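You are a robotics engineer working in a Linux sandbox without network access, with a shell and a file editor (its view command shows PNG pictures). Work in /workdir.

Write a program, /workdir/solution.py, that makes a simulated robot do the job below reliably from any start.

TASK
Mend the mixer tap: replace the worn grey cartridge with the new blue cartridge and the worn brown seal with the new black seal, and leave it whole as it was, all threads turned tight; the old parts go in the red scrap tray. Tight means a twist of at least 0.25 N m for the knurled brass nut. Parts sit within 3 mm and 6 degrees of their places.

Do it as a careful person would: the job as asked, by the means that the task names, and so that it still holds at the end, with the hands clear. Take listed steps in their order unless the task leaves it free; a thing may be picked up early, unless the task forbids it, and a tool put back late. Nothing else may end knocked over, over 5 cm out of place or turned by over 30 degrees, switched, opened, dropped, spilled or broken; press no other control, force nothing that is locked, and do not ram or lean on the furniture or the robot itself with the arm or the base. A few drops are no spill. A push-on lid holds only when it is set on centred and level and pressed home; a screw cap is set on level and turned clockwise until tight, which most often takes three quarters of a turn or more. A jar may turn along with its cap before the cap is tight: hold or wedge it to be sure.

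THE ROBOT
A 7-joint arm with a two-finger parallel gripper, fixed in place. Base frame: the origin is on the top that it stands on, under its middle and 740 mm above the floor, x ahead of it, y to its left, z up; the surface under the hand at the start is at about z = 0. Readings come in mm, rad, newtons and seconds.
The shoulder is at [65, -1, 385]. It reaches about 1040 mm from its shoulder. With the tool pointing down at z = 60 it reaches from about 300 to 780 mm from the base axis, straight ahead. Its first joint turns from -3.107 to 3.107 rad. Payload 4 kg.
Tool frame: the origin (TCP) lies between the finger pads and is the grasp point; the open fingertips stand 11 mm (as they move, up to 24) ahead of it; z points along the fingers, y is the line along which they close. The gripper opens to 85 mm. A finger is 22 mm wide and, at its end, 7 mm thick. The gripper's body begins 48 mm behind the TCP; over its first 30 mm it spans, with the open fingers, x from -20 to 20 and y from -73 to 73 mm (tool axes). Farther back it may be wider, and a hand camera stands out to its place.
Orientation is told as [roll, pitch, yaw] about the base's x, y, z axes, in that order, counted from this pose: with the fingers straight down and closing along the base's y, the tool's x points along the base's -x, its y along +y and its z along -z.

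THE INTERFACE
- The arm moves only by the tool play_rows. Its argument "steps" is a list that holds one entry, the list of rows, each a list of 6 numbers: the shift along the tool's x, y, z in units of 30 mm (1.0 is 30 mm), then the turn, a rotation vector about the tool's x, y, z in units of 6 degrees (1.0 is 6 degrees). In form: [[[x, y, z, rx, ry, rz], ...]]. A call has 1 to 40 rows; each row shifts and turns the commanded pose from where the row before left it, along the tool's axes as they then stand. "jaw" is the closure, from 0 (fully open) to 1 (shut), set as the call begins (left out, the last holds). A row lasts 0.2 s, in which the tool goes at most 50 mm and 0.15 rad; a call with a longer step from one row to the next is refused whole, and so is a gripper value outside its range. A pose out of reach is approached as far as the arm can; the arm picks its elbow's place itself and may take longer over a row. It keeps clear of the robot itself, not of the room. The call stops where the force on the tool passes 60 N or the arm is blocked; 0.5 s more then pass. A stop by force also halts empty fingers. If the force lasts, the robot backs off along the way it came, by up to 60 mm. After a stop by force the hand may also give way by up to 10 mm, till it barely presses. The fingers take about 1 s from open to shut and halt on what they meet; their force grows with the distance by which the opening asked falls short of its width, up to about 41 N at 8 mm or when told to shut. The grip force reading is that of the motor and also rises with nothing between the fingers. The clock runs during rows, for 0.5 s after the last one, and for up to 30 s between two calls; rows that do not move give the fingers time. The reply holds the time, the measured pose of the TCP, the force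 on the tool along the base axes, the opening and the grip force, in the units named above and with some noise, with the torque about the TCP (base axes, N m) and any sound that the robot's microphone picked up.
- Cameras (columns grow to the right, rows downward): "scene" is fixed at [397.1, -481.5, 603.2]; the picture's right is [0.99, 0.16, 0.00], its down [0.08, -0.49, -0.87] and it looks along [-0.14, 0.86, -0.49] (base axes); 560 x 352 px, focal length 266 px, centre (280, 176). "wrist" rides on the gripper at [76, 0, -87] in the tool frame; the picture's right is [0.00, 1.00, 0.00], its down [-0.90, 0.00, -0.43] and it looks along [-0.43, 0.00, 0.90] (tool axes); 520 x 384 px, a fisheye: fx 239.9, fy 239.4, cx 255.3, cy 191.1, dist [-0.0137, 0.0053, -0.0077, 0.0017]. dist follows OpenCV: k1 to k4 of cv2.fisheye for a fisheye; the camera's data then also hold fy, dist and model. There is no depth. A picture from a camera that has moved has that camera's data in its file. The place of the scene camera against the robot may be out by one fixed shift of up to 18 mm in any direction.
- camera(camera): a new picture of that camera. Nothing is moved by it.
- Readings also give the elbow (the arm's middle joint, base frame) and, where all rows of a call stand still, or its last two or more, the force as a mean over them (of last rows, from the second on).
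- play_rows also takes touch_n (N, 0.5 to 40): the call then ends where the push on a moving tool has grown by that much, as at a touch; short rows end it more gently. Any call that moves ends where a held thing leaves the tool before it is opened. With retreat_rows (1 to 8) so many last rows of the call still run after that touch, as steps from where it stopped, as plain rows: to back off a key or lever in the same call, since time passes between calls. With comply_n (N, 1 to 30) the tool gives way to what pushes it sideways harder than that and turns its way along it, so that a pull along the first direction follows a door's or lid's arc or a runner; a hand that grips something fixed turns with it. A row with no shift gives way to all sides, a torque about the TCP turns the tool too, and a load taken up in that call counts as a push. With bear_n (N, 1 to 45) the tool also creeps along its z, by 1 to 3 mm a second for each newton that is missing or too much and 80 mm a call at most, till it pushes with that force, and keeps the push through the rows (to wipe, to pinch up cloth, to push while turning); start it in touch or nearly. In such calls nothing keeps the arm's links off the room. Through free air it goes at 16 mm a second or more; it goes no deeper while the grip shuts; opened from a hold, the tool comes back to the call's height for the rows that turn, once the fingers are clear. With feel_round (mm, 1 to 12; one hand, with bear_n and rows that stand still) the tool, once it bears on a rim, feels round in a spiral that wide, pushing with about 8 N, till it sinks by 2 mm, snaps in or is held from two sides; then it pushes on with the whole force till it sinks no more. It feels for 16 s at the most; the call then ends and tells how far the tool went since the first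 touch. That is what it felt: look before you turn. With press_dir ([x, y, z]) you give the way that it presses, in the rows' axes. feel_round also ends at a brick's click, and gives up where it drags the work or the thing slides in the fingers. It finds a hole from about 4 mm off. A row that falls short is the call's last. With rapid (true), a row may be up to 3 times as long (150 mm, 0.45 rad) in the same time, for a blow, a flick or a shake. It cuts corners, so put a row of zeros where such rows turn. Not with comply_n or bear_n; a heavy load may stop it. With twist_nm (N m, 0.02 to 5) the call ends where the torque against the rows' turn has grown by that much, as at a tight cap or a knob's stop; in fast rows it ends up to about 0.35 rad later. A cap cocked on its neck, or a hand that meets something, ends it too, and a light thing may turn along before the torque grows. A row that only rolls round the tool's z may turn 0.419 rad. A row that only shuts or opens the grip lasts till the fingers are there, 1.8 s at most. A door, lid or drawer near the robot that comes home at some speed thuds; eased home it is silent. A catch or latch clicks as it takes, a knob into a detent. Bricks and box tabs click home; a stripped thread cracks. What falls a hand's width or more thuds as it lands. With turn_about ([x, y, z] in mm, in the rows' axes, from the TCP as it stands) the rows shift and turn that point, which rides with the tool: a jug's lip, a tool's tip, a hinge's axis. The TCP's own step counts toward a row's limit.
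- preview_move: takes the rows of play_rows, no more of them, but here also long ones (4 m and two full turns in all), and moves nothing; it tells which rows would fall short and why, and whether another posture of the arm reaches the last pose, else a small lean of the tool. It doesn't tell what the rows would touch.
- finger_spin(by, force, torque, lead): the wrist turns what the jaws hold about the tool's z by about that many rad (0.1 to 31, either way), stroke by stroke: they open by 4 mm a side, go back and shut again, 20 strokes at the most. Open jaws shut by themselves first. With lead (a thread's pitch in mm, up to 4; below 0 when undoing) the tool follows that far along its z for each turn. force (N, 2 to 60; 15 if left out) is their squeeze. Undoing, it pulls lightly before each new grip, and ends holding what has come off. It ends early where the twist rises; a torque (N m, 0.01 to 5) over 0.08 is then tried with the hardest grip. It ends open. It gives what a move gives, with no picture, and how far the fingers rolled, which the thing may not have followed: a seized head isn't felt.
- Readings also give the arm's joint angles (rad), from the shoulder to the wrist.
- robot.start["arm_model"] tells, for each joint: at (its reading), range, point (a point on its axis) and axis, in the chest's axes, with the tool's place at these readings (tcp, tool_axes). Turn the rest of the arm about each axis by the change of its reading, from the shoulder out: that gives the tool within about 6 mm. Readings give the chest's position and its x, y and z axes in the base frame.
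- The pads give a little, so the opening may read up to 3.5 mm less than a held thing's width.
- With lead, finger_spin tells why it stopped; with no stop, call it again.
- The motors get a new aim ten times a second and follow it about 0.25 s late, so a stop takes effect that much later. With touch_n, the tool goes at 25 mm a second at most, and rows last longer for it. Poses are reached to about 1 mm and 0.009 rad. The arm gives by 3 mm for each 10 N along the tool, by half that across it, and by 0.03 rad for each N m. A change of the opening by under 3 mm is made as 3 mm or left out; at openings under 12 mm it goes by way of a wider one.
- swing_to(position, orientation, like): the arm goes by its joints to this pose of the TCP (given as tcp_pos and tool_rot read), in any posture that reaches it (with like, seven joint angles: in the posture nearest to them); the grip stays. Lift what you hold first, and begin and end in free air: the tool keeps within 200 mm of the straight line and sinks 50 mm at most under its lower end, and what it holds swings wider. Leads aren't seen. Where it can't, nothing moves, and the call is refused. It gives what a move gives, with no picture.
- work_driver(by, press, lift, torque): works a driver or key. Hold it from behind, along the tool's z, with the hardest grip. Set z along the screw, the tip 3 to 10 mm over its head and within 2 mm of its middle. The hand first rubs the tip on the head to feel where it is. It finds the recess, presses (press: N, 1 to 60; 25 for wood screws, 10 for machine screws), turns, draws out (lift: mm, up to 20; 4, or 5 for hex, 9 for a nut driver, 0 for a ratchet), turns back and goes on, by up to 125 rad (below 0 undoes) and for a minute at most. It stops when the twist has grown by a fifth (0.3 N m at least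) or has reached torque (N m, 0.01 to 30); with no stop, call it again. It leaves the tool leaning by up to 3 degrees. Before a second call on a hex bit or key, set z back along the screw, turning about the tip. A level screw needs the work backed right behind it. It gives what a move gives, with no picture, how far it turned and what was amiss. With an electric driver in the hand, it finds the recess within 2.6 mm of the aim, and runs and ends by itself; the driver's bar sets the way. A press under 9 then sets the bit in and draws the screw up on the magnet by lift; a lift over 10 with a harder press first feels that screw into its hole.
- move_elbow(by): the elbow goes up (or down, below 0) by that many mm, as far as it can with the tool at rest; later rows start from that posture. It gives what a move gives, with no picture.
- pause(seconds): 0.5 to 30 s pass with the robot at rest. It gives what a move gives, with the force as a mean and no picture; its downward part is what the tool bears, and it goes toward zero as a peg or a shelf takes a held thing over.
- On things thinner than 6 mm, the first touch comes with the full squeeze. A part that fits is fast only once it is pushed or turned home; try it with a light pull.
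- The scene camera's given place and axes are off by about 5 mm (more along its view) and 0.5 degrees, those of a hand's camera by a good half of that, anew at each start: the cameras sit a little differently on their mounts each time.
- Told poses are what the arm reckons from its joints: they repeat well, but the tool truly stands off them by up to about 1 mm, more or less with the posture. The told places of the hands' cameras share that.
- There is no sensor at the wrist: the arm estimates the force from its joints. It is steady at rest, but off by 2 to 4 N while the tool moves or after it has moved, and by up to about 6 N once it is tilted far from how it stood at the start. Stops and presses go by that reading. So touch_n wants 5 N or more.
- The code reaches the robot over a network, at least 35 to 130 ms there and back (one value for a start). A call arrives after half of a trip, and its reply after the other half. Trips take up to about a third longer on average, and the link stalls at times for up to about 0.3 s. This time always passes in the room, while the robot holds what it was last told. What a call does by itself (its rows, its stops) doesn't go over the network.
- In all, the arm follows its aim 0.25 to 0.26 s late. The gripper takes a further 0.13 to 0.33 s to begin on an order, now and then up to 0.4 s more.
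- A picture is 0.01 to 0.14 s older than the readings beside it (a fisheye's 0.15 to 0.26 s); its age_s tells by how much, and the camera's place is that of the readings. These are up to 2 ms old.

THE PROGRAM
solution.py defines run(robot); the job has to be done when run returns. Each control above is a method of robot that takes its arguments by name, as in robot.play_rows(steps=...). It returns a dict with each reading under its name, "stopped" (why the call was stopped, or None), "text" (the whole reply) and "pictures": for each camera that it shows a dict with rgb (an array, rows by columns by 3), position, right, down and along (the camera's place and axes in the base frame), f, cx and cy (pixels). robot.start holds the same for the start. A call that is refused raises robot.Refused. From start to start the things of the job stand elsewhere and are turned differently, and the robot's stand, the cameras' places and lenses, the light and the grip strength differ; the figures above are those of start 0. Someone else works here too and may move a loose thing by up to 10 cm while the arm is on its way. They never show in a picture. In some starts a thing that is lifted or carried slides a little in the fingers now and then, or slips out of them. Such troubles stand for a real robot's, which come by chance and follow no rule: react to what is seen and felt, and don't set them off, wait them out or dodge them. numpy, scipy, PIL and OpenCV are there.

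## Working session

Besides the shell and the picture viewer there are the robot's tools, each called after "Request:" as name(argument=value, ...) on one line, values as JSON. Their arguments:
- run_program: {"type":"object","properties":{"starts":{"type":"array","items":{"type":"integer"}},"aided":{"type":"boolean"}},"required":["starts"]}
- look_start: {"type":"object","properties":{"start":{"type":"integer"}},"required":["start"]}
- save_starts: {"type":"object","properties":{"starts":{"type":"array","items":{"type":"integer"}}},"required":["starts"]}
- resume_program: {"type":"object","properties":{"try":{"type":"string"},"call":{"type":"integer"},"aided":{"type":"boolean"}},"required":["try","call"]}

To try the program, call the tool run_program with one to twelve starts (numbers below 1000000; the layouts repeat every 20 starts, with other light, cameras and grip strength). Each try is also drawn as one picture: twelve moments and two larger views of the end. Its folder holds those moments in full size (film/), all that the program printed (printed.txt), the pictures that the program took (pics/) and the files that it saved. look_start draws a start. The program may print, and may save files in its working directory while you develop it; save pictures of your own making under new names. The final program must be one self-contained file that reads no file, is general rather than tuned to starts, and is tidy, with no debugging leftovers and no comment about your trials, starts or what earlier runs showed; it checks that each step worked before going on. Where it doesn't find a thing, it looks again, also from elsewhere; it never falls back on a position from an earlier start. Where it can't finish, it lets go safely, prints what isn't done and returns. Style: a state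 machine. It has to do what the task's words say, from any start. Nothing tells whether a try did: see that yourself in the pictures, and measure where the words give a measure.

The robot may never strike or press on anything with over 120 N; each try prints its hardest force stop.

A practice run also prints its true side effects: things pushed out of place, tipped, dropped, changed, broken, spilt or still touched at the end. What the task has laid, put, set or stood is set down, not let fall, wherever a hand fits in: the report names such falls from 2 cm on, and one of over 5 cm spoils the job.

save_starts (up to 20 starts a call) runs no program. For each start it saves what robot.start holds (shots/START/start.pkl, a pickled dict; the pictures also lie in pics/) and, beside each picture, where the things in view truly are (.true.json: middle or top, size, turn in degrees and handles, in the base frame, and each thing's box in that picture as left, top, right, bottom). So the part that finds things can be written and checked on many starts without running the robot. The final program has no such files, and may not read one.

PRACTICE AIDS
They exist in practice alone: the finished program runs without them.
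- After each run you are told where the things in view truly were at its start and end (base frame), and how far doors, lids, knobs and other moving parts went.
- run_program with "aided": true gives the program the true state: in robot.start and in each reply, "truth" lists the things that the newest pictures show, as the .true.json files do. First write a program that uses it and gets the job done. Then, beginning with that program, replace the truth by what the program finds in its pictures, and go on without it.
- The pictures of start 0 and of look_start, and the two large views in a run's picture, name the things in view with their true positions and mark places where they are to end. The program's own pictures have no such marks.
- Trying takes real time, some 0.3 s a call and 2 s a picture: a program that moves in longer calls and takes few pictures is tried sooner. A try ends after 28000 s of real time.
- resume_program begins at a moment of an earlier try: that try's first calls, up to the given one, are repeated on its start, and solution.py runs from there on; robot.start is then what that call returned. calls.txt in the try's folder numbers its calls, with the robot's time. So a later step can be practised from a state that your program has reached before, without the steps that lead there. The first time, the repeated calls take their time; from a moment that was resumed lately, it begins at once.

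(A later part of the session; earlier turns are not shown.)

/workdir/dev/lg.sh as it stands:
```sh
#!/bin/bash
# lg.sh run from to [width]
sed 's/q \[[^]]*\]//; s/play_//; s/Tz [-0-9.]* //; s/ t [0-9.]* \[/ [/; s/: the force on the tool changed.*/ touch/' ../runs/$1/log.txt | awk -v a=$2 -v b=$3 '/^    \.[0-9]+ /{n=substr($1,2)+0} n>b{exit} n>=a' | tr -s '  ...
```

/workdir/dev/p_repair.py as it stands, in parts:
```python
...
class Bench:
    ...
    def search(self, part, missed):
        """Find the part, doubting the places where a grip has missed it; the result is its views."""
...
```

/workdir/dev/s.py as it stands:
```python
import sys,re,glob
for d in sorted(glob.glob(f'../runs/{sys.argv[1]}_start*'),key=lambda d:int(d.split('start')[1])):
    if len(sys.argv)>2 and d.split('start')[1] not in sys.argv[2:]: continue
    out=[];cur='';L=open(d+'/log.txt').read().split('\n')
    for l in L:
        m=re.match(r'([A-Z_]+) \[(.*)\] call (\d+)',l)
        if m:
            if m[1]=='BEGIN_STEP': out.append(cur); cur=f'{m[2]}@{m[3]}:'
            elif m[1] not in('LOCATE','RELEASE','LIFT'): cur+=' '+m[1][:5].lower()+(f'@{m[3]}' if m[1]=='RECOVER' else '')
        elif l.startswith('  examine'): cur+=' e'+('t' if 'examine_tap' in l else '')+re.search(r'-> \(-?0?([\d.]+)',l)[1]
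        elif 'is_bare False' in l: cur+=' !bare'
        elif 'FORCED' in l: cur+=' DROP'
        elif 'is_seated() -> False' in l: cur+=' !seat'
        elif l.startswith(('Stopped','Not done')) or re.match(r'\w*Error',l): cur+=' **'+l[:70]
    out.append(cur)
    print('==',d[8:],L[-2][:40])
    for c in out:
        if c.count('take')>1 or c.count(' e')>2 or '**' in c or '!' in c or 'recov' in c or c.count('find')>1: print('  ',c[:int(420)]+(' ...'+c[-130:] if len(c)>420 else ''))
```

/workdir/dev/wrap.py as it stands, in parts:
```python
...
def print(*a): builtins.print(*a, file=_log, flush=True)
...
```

Request:
run_program(starts=[1,3,6,7,10,14,16,19], aided=true)

```text
start 1: the program ran to its end; ended at 1155 s after 754 calls; force stops 0; side effects: none; picture: runs/032_start1/film.png
truly, at the start (base frame, mm): new blue cartridge middle [362.0, 241.0, 40.0], turned -6.0 degrees; new black seal middle [304.0, 247.0, 8.0], turned -6.0 degrees; chrome shroud middle [502.0, 285.0, 87.0], turned 2.0 degrees; mixer handle middle [503.0, 254.0, 119.0], turned 2.0 degrees; red scrap tray top [693.0, 271.0, 4.0], turned 2.0 degrees; tap leaflet middle [395.0, 521.0, 133.0], turned -15.0 degrees; spares tray middle [332.0, 244.0, 8.0], turned -6.0 degrees
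truly, at the end (base frame, mm): chrome shroud middle [503.0, 285.0, 87.0], turned -79.0 degrees; mixer handle middle [503.0, 254.0, 119.0], turned 2.0 degrees; worn grey cartridge middle [726.0, 258.0, 19.0], turned -1.0 degrees; worn brown seal middle [690.0, 272.0, 8.0], turned 162.0 degrees; red scrap tray top [706.0, 259.0, 4.0], turned -2.0 degrees; red scrap tray middle [706.0, 259.0, 8.0], turned -2.0 degrees
left 0

start 3: the program ran to its end; ended at 1146 s after 743 calls; force stops 0; side effects: none; picture: runs/032_start3/film.png
truly, at the start (base frame, mm): new blue cartridge middle [314.0, 263.0, 40.0], turned -15.0 degrees; new black seal middle [258.0, 278.0, 8.0], turned -15.0 degrees; chrome shroud middle [487.0, 213.0, 87.0], turned -7.0 degrees; mixer handle middle [483.0, 182.0, 119.0], turned -7.0 degrees; red scrap tray top [673.0, 171.0, 4.0], turned -7.0 degrees; tap leaflet middle [513.0, 449.0, 133.0], turned 0.0 degrees; spares tray middle [285.0, 271.0, 8.0], turned -15.0 degrees; red scrap tray middle [673.0, 171.0, 8.0], turned -7.0 degrees
truly, at the end (base frame, mm): new blue cartridge middle [487.0, 213.0, 89.0], turned -6.0 degrees; chrome shroud middle [583.0, 168.0, 29.0], turned -167.0 degrees; mixer handle middle [388.0, 87.0, 13.0], turned -174.0 degrees; knurled brass nut middle [487.0, 213.0, 85.0], turned -31.0 degrees; worn grey cartridge middle [704.0, 179.0, 19.0], turned -149.0 degrees; worn brown seal middle [673.0, 184.0, 8.0], turned -5.0 degrees; red scrap tray top [675.0, 172.0, 4.0], turned -7.0 degrees; spares tray middle [285.0, 271.0, 8.0], turned -15.0 degrees; basin mixer box middle [30.0, 528.0, 30.0], turned -4.0 degrees
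left 4

start 6: the program ran to its end; ended at 296 s after 201 calls; force stops 0; side effects: wj tap nut on the floor; picture: runs/032_start6/film.png
truly, at the start (base frame, mm): new blue cartridge middle [426.0, 22.0, 40.0], turned -30.0 degrees; new black seal middle [376.0, 51.0, 8.0], turned -30.0 degrees; chrome shroud middle [540.0, 164.0, 87.0], turned -4.0 degrees; mixer handle middle [538.0, 132.0, 119.0], turned -4.0 degrees; red scrap tray top [728.0, 131.0, 4.0], turned -4.0 degrees
truly, at the end (base frame, mm): new blue cartridge middle [426.0, 22.0, 40.0], turned -30.0 degrees; new black seal middle [376.0, 51.0, 8.0], turned -30.0 degrees; pressure ring middle [540.0, 164.0, 95.0], turned -4.0 degrees; chrome shroud middle [1155.0, -201.0, 25.0], turned 163.0 degrees; mixer handle middle [421.0, 171.0, 13.0], turned 26.0 degrees; worn grey cartridge middle [540.0, 164.0, 89.0], turned -4.0 degrees; worn brown seal middle [540.0, 164.0, 87.0], turned -4.0 degrees; red scrap tray top [728.0, 131.0, 4.0], turned -4.0 degrees; basin mixer box middle [68.0, 456.0, 30.0], turned -1.0 degrees
left 12

start 7: the program ran to its end; ended at 1047 s after 665 calls; force stops 0; side effects: none; picture: runs/032_start7/film.png
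truly, at the start (base frame, mm): new blue cartridge middle [318.0, 236.0, 40.0], turned -13.0 degrees; new black seal middle [262.0, 249.0, 8.0], turned -13.0 degrees; chrome shroud middle [514.0, 246.0, 87.0], turned -4.0 degrees; mixer handle middle [512.0, 215.0, 119.0], turned -4.0 degrees; red scrap tray top [702.0, 214.0, 4.0], turned -4.0 degrees; tap leaflet middle [451.0, 499.0, 133.0], turned 15.0 degrees; spares tray middle [289.0, 243.0, 8.0], turned -13.0 degrees; basin mixer box middle [42.0, 538.0, 30.0], turned -1.0 degrees
truly, at the end (base frame, mm): chrome shroud middle [515.0, 246.0, 87.0], turned -4.0 degrees; mixer handle middle [513.0, 215.0, 118.0], turned -3.0 degrees; worn grey cartridge middle [718.0, 213.0, 19.0], turned 165.0 degrees; worn brown seal middle [692.0, 234.0, 8.0], turned -18.0 degrees; red scrap tray top [703.0, 212.0, 4.0], turned -4.0 degrees; red scrap tray middle [703.0, 212.0, 8.0], turned -4.0 degrees
left 0

start 10: the program ran to its end; ended at 1176 s after 696 calls; force stops 0; side effects: none; picture: runs/032_start10/film.png
truly, at the start (base frame, mm): new blue cartridge middle [412.0, 22.0, 40.0], turned -19.0 degrees; new black seal middle [357.0, 41.0, 8.0], turned -19.0 degrees; chrome shroud middle [554.0, 164.0, 87.0], turned -6.0 degrees; mixer handle middle [551.0, 132.0, 119.0], turned -6.0 degrees; red scrap tray top [741.0, 124.0, 4.0], turned -6.0 degrees; spares tray middle [384.0, 32.0, 8.0], turned -19.0 degrees; red scrap tray middle [741.0, 124.0, 8.0], turned -6.0 degrees
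truly, at the end (base frame, mm): new blue cartridge middle [554.0, 164.0, 89.0], turned -4.0 degrees; chrome shroud middle [554.0, 164.0, 87.0], turned -6.0 degrees; mixer handle middle [393.0, 174.0, 16.0], turned 176.0 degrees; worn grey cartridge middle [756.0, 124.0, 40.0], turned -4.0 degrees; worn brown seal middle [715.0, 140.0, 8.0], turned -4.0 degrees; red scrap tray top [742.0, 124.0, 4.0], turned -6.0 degrees; spares tray middle [384.0, 32.0, 8.0], turned -19.0 degrees; tap leaflet middle [543.0, 415.0, 133.0], turned -17.0 degrees
left 3

start 14: the program ran to its end; ended at 1139 s after 734 calls; force stops 0; side effects: none; picture: runs/032_start14/film.png
truly, at the start (base frame, mm): new blue cartridge middle [264.0, 291.0, 40.0], turned -9.0 degrees; new black seal middle [206.0, 300.0, 8.0], turned -9.0 degrees; chrome shroud middle [438.0, 278.0, 87.0], turned 6.0 degrees; mixer handle middle [441.0, 247.0, 119.0], turned 6.0 degrees; red scrap tray top [629.0, 278.0, 4.0], turned 6.0 degrees
truly, at the end (base frame, mm): chrome shroud middle [439.0, 277.0, 87.0], turned -97.0 degrees; mixer handle middle [441.0, 247.0, 119.0], turned 6.0 degrees; worn grey cartridge middle [604.0, 306.0, 19.0], turned 101.0 degrees; worn brown seal middle [605.0, 274.0, 8.0], turned 67.0 degrees; red scrap tray top [634.0, 279.0, 4.0], turned 6.0 degrees; red scrap tray middle [634.0, 279.0, 8.0], turned 6.0 degrees; tap leaflet middle [526.0, 555.0, 133.0], turned 3.0 degrees
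left 0

start 16: the program ran to its end; ended at 1438 s after 961 calls; force stops 0; side effects: none; picture: runs/032_start16/film.png
truly, at the start (base frame, mm): new blue cartridge middle [401.0, -51.0, 40.0], turned -28.0 degrees; new black seal middle [350.0, -23.0, 8.0], turned -28.0 degrees; chrome shroud middle [562.0, -149.0, 87.0], turned -39.0 degrees; mixer handle middle [543.0, -173.0, 119.0], turned -39.0 degrees; red scrap tray top [698.0, -283.0, 4.0], turned -39.0 degrees; tap leaflet middle [784.0, -34.0, 133.0], turned -22.0 degrees; spares tray middle [375.0, -37.0, 8.0], turned -28.0 degrees
truly, at the end (base frame, mm): chrome shroud middle [563.0, -149.0, 87.0], turned -82.0 degrees; mixer handle middle [543.0, -173.0, 119.0], turned -39.0 degrees; worn grey cartridge middle [707.0, -288.0, 19.0], turned -64.0 degrees; worn brown seal middle [698.0, -261.0, 8.0], turned -39.0 degrees; red scrap tray top [704.0, -288.0, 4.0], turned -40.0 degrees; red scrap tray middle [704.0, -288.0, 8.0], turned -40.0 degrees; tap leaflet middle [784.0, -34.0, 133.0], turned -22.0 degrees
left 0

start 19: the program ran to its end; ended at 1117 s after 702 calls; force stops 0; side effects: none; picture: runs/032_start19/film.png
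truly, at the start (base frame, mm): new blue cartridge middle [371.0, 67.0, 40.0], turned 1.0 degrees; new black seal middle [313.0, 66.0, 8.0], turned 1.0 degrees; chrome shroud middle [549.0, 80.0, 87.0], turned -7.0 degrees; mixer handle middle [545.0, 49.0, 119.0], turned -7.0 degrees; red scrap tray top [735.0, 37.0, 4.0], turned -7.0 degrees; tap leaflet middle [599.0, 319.0, 133.0], turned -7.0 degrees; spares tray middle [341.0, 67.0, 8.0], turned 1.0 degrees
truly, at the end (base frame, mm): chrome shroud middle [550.0, 80.0, 87.0], turned 21.0 degrees; mixer handle middle [545.0, 49.0, 119.0], turned -8.0 degrees; worn grey cartridge middle [769.0, 38.0, 40.0], turned 2.0 degrees; worn brown seal middle [726.0, 51.0, 8.0], turned 7.0 degrees; red scrap tray top [751.0, 39.0, 4.0], turned -2.0 degrees; red scrap tray middle [751.0, 39.0, 8.0], turned -2.0 degrees; tap leaflet middle [599.0, 319.0, 133.0], turned -7.0 degrees
left 0
```

```bash
cd /workdir/dev; python s.py 032 | sed 's/let_g withd.*//; s/take set_d/ts/g; s/take fit/tf/g; s/DROP recov/D/g'; cat ../runs/032*/log.txt | grep -c FORCED; grep -h -B1 ' move_' ../runs/032*/log.txt | grep -o ' t [0-9.]* \[[^]]*\]\|q \[.*' | tr -s ' ' | paste - - | head -12 | cut -c1-140
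```

```text
== 032_start1 The tap is mended.
   shroud@62: ts D@74 e.42
   nut@87: take unscr set_d D@140 e.56
   worn seal@181: ts D@198 e.37 take e.39 take e.38 take e.41 take drag e.40 ts e.41
   worn cartridge@291: ts D@306 e.35 ts e.28
   new cartridge@354: e.36 tf D@373 !seat et.02 e.27 ts e.32 ts e.35 tf press
   nut@549: e.56 ts D@569 e.62 tf tight press
== 032_start3 Not done: shroud fitted; handle fitted.
   handle@42: ts D@54 e.45
   shroud@67: ts D@80 e.24
   nut@99: take unscr set_d D@157 e.50
   pressure ring@170: ts D@184 !seat et.12 e.57
   worn cartridge@233: ts D@245 e.30 ts e.34
   nut@405: e.43 ts e.52 ts e.46 tf tight press
   shroud@543: e.23 take e.24 take e.24 take e.25 e.25 e.09 e.07 e.08 e.10 e.27 e.22 e.00 e.00 e.27 take drag **Stopped: the hand does not get to where it is needed. 
== 032_start6 Not done: nut set aside; pressure ring s
   shroud@60: ts D@73 e.28
   nut@92: take unscr set_d D@144 e.02 e.02 e.02 e.02 **Stopped: the nut is not to be found. 
== 032_start7 The tap is mended.
   nut@86: take unscr set_d D@141 e.49
   worn cartridge@216: ts D@228 e.38 ts e.34
   nut@391: e.51 ts D@414 e.53 ts e.49 ts e.51 tf tight press
   handle@585: e.48 take e.07 e.51 tf press
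== 032_start10 Not done: handle fitted.
   pressure ring@152: ts D@167 e.61
   worn seal@180: take recov@193 ts e.40
   handle@483: e.57 tf D@501 e.48 ts e.44 ts e.42 ts e.43 ts e.42 ts e.43 ts e.46 ts recov@653 e.49 ts e.30 **Stopped: the handle does not get fitted. 
== 032_start14 The tap is mended.
   handle@40: ts D@55 e.54
   shroud@68: ts D@81 e.35
   nut@100: take unscr set_d D@156 e.46
   worn cartridge@228: ts D@240 e.26 ts e.33
   new cartridge@287: e.33 tf D@306 !seat et.02 e.24 ts e.36 tf press
   nut@459: e.48 ts D@484 e.63 tf tight press
   handle@619: e.53 tf D@638 !seat et.00 e.51 ts e.56 tf press
== 032_start16 The tap is mended.
   shroud@66: ts D@78 e.42
   nut@91: take unscr set_d D@145 e.54
   pressure ring@160: ts D@173 e.13 e.02 e.12 e.08 e.09 e.03 e.12 e.12 e.02 e.09 e.10 e.09 e.11 e.03 e.19 e.00 e.06 e.00
   worn seal@394: take recov@409 !seat et.35 ts e.43
   worn cartridge@443: ts D@456 e.34 ts e.36
   new cartridge@502: e.36 tf D@521 e.26 ts e.29 ts e.00 e.36 tf press
   pressure ring@674: e.21 take drag e.55 tf press
   nut@731: e.55 ts e.47 ts e.52 tf tight press
== 032_start19 The tap is mended.
   shroud@64: ts D@79 e.35
   nut@92: take unscr set_d D@147 e.56
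   pressure ring@160: ts D@177 e.56
   worn seal@190: ts D@210 e.41 ts e.38
   worn cartridge@244: ts D@256 e.29 ts e.32
   nut@396: e.47 ts e.49 ts e.62 tf tight press
   handle@574: e.50 tf D@592 e.37 ts e.30 ts e.51 tf press
36
 t 21.8 [ -8.1 -60.6 340. ]	q [ 0.3 1.2 -1.9] out of reach, approached as far as the arm can: row 1
 t 28.1 [ 0.3 -0.4 259.5]	q [-0.4 1.1 -0.8] 
 t 29.4 [ 0. -0.1 259.9]	q [-0.2 1.1 -0.7] out of reach, approached as far as the arm can: row 1
 t 34.5 [ -0.1 -0. 259. ]	q [-0.4 1.1 0.8] 
 t 35.7 [ -0.2 -0. 260.1]	q [-0.2 1.1 0.9] out of reach, approached as far as the arm can: row 1
 t 42.9 [ -0.3 0.3 165. ]	q [ 0.4 0.9 -0.3] 
 t 44.1 [ 0.1 -0.3 164.7]	q [ 0.2 0.9 -0.4] out of reach, approached as far as the arm can: row 1
 t 49.3 [ -0.1 -0.2 164.6]	q [ 0.4 0.9 -1.8] 
 t 50.5 [ -0. -0.2 164.7]	q [ 0.3 0.8 -1.9] out of reach, approached as far as the arm can: row 1
 t 252.0 [ 15.8 -120.5 238.5]	q [ 0.9 1.1 -1.3] 
 t 254.0 [ 15.7 -120.5 239. ]	q [ 0.4 1. -1.6] out of reach, approached as far as the arm can: row 1
 t 372.0 [157.9 15.5 69.2]	q [-0.5 1.1 0.6] 
```

```bash
cd /workdir/dev; cat > x11.py <<'E'
# after each drop: where it was let go, and truth positions with times
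import sys,re,glob,numpy as np
for d in sorted(sum((glob.glob(f'../runs/{a}_start*') for a in sys.argv[1:]),[])):
    on=None; t=0
    for l in open(d+'/log.txt'):
        if m:=re.match(r'    \.(\d+) .* t ([\d.]+) \[([^\]]*)\]',l): t=float(m[2]); p=np.array(m[3].split(),float)
        if l.startswith('RECOVER'): on=[re.search(r'\[(.*)\]',l)[1],p.round(),t,[]]
        elif on and l.startswith('    T '): on[3].append((t-on[2],np.array(re.search(r'\[([^\]]*)\]',l)[1].split(),float),int(re.search(r'tilt (\d+)',l)[1])))
        elif on and l.startswith(('TAKE','BEGIN','Stopped')):
            if on[0] in('nut','shroud') or not on[3] or np.linalg.norm(on[3][0][1]-on[3][-1][1])>3:
                print(d[8:].replace('_start','/'),on[0],on[1].astype(int),*[f't{a:.0f} {b[:2].round().astype(int)} {c}' for a,b,c in (on[3][:1]+on[3][-1:]*int(bool(on[3]) and np.linalg.norm(on[3][0][1]-on[3][-1][1])>3))])
            on=None
E
python x11.py 025 027 029 031 032; ./lg.sh 032_start6 66 92 | grep -v '^ \.[0-9]* 1 \['
```

```text
027/4 nut [  16 -143  108] t9 [  17 -151] 0
029/1 shroud [ 36 -63 146] t8 [108  88] 180
029/1 nut [  16 -121   96] t10 [ 41 -86] 0
029/1 shroud [105  18  85] t9 [117  48] 164
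029/14 shroud [ 13 -79 127] t8 [168 130] 180
029/14 nut [ 16 -73 114] t9 [ 235 -193] 90
029/19 shroud [  48 -120  107] t8 [ 165 -232] 0
029/19 nut [ 14 -61 154]
029/19 worn cartridge [220 -31  90]
029/3 shroud [-93 -27 103] t8 [-302  -33] 90
029/3 nut [-120  -81   76] t8 [-121  -93] 0
029/6 shroud [  20 -115   93]
029/6 nut [ 48 -38 163] t10 [ 41 -93] 90
029/6 worn seal [196  -7  40]
029/7 nut [ -14 -108  108] t8 [-14 -47] 12 t42 [-98 -27] 180
029/7 nut [-101 -130   79] t8 [-123  -42] 90
029/8 nut [  0   0 162] t9 [ 2 -8] 33
029/8 shroud [  0 -74 129]
029/9 new cartridge [  0   1 148] t10 [4 1] 11 t27 [-1  0] 3
031/0 pressure ring [  42 -111  101]
031/0 nut [ -6 -61 158] t8 [-174   18] 90
031/0 nut [ -11 -108  107] t10 [ -33 -143] 90
031/5 nut [  80 -171   82] t11 [  31 -197] 90
032/1 shroud [ 36 -63 145] t8 [102  77] 0
032/1 nut [  15 -120  108]
032/1 worn cartridge [138  -1 112]
032/1 new cartridge [-28  -8 157]
032/1 nut [  89 -183   41] t12 [  29 -200] 0
032/14 shroud [ 24 -65 157] t8 [242 -10] 17
032/14 nut [ 15 -72 114] t9 [ 95 -51] 90
032/14 nut [ 120 -152   84] t12 [ 115 -151] 0
032/16 shroud [  58 -101  107] t8 [ 42 -94] 0
032/16 nut [ 62 -90 105] t8 [ 41 -30] 180
032/19 shroud [  54 -128   90] t10 [  59 -139] 0
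032/19 nut [ 60 -36 151]
032/19 pressure ring [ 160 -120   70]
032/3 shroud [   0 -101  108] t8 [102 -32] 31
032/3 nut [   0 -151  108]
032/3 pressure ring [  8 -43 160]
032/6 shroud [  21 -115  106] t8 [ 124 -167] 90
032/6 nut [ 11 -49 172]
032/7 nut [ -14 -108  108] t8 [-122  -16] 90
032/7 nut [ -97 -110   86] t13 [-119  -42] 180
 .66 2 [ -0.5 -0.1 142.3] L0.3 F [-0.6, -0.9, 0.1] w 65.2 
 .67 10 {'touch_n': 12} [-1.1 -0.2 96.5] L0.3 F [-1.8, -2.3, 1.6] w 65.2 
 .69 1 {'jaw': 1.0} [ 1. -0.4 96. ] L0.2 F [-2.0, -0.9, -1.1] w 50.7 
LIFT [shroud] call 69 t 90.8
 .70 6 [ 0.8 -0.4 118.2] L0.2 F [0.1, -0.7, -1.0] w 50.7 
 .71 6 [ 0.3 -0.4 159.7] L0.2 F [-4.1, 0.7, -4.7] w 50.7 
SET_DOWN [shroud] call 71 t 94.3
 .72 9 [ 14.9 -87.1 105.8] L0.2 F [-1.6, -0.8, 0.9] w 50.7 
FORCED DROP
 .73 3 {'jaw': 0.12} [ 20.7 -115.4 105.8] L0.2 F [-2.5, -1.5, -0.7] w 74.9 
RECOVER [shroud] call 73 t 97.8
The shroud has slipped out of the fingers.
 .74 1 {'jaw': 0.24} [ 20.7 -115.3 105.8] L0.2 F [-2.5, -1.4, -0.7] w 65.5 
 .75 2 [ 20.8 -115.3 156.4] L0.2 F [-1.7, 0.5, -0.1] w 65.5 
 .76 pause {'seconds': 2} [ 20.8 -115.3 156.3] L0.2 F [-1.8, 0.3, 0.8] w 65.5 
LOCATE [shroud] call 76 t 102.4
 .77 1 {'jaw': 0.0} [ 20.8 -115.3 156.3] L0.2 F [-1.8, 0.3, 0.7] w 85.1 
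 .78 3 [ 20.9 -115.4 240.9] L0.1 F [-2.7, 0.1, -0.3] w 85.1 
 T [ 124.1 -167.2 25. ] tilt 90 yaw -115.0 [-6.0, 57.0]
 .81 5 [127.1 -81.9 106.6] L0.3 F [-2.6, -0.5, 0.8] w 85.1 
 T [ 124.1 -167.2 25. ] tilt 90 yaw -115.0 [-6.0, 57.0]
 .84 3 [ 126.4 -177.4 106.2] L0.1 F [-2.5, -3.2, 0.3] w 85.1 
 T [ 124.1 -167.2 25. ] tilt 90 yaw -115.0 [-6.0, 57.0]
 .87 12 [ 87. -163.7 106.7] L0.4 F [-1.1, -2.3, 0.0] w 85.1 
 T [ 124.1 -167.2 25. ] tilt 90 yaw -115.0 [-6.0, 57.0]
 .90 3 [ 166.3 -163.4 105.8] L0.2 F [-0.6, -1.5, 0.1] w 85.1 
 T [ 124.1 -167.2 25. ] tilt 90 yaw -115.0 [-6.0, 57.0]
 examine(shroud) -> (0.28 <[ 142.9 -173.9 25.5] tilt 90 yaw -111>) p92 4.9s
The shroud is set aside.
BEGIN_STEP [nut] call 92 t 118.5
LOCATE [nut] call 92 t 118.5
```

```bash
cd /workdir/dev; ls; wc -l p_*.py; cat build.sh; cat lg.sh; ls /workdir; ls /workdir/tries | tail -12
```

```text
aided1.py
aided2.py
bak30
base.py
build.sh
c1.py
c2.py
cal.pkl
cal2.pkl
e1.py
e10.py
e11.py
e12.py
e13.py
e2.py
e3.py
e4.py
e5.py
e6.py
e7.py
e8.py
e9.py
ed.py
ex.py
fallen.pkl
final.py
fr.py
hook_drag.py
hook_drop.py
hook_nut.py
hook_resume.py
lab.py
lg.sh
lint.py
mkresume.py
ov.py
p_arm.py
p_calib.py
p_chart.py
p_find.py
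p_hand.py
p_head.py
p_repair.py
p_shape.py
p_things.py
p_view.py
parts0.py
s.py
shapes0.py
sim.py
t1.py
t10.py
t11.py
t12.py
t13.py
t14.py
t15.py
t16.py
t17.py
t2.py
t3.py
t4.py
t5.py
t6.py
t7.py
t8.py
t9.py
tools.py
u1.py
u2.py
u3.py
u4.py
v1.py
v2.py
vis0.py
w1.py
w2.py
w3.py
w4.py
w5.py
w6.py
wrap.py
x1.py
x10.py
x11.py
x2.py
x3.py
x4.py
x5.py
x6.py
x7.py
x8.py
x9.py
  217 p_arm.py
   60 p_calib.py
  173 p_chart.py
  134 p_find.py
   31 p_hand.py
  105 p_head.py
  740 p_repair.py
  102 p_shape.py
  125 p_things.py
  178 p_view.py
 1865 total
#!/bin/bash
cd /workdir/dev
cat p_head.py p_shape.py p_things.py p_hand.py p_view.py p_calib.py p_find.py p_arm.py p_chart.py p_repair.py > final.py
if [ "$1" = final ]; then cp final.py ../solution.py; else
{ cat final.py; echo "STATES = 'find_tap measure_tap survey begin_step locate take drag unscrew lift set_down release recover fit press tighten let_go withdraw report'.split()"; cat wrap.py "$@"; } > ../solution.py; fi
python -m py_compile ../solution.py && wc -l ../solution.py
python lint.py final.py
#!/bin/bash
# lg.sh run from to [width]
sed 's/q \[[^]]*\]//; s/play_//; s/Tz [-0-9.]* //; s/ t [0-9.]* \[/ [/; s/: the force on the tool changed.*/ touch/' ../runs/$1/log.txt | awk -v a=$2 -v b=$3 '/^    \.[0-9]+ /{n=substr($1,2)+0} n>b{exit} n>=a' | tr -s ' ' | cut -c1-${4:-150}
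__pycache__
dev
pics
runs
shots
solution.py
start0ls: cannot access '/workdir/tries': No such file or directory
```

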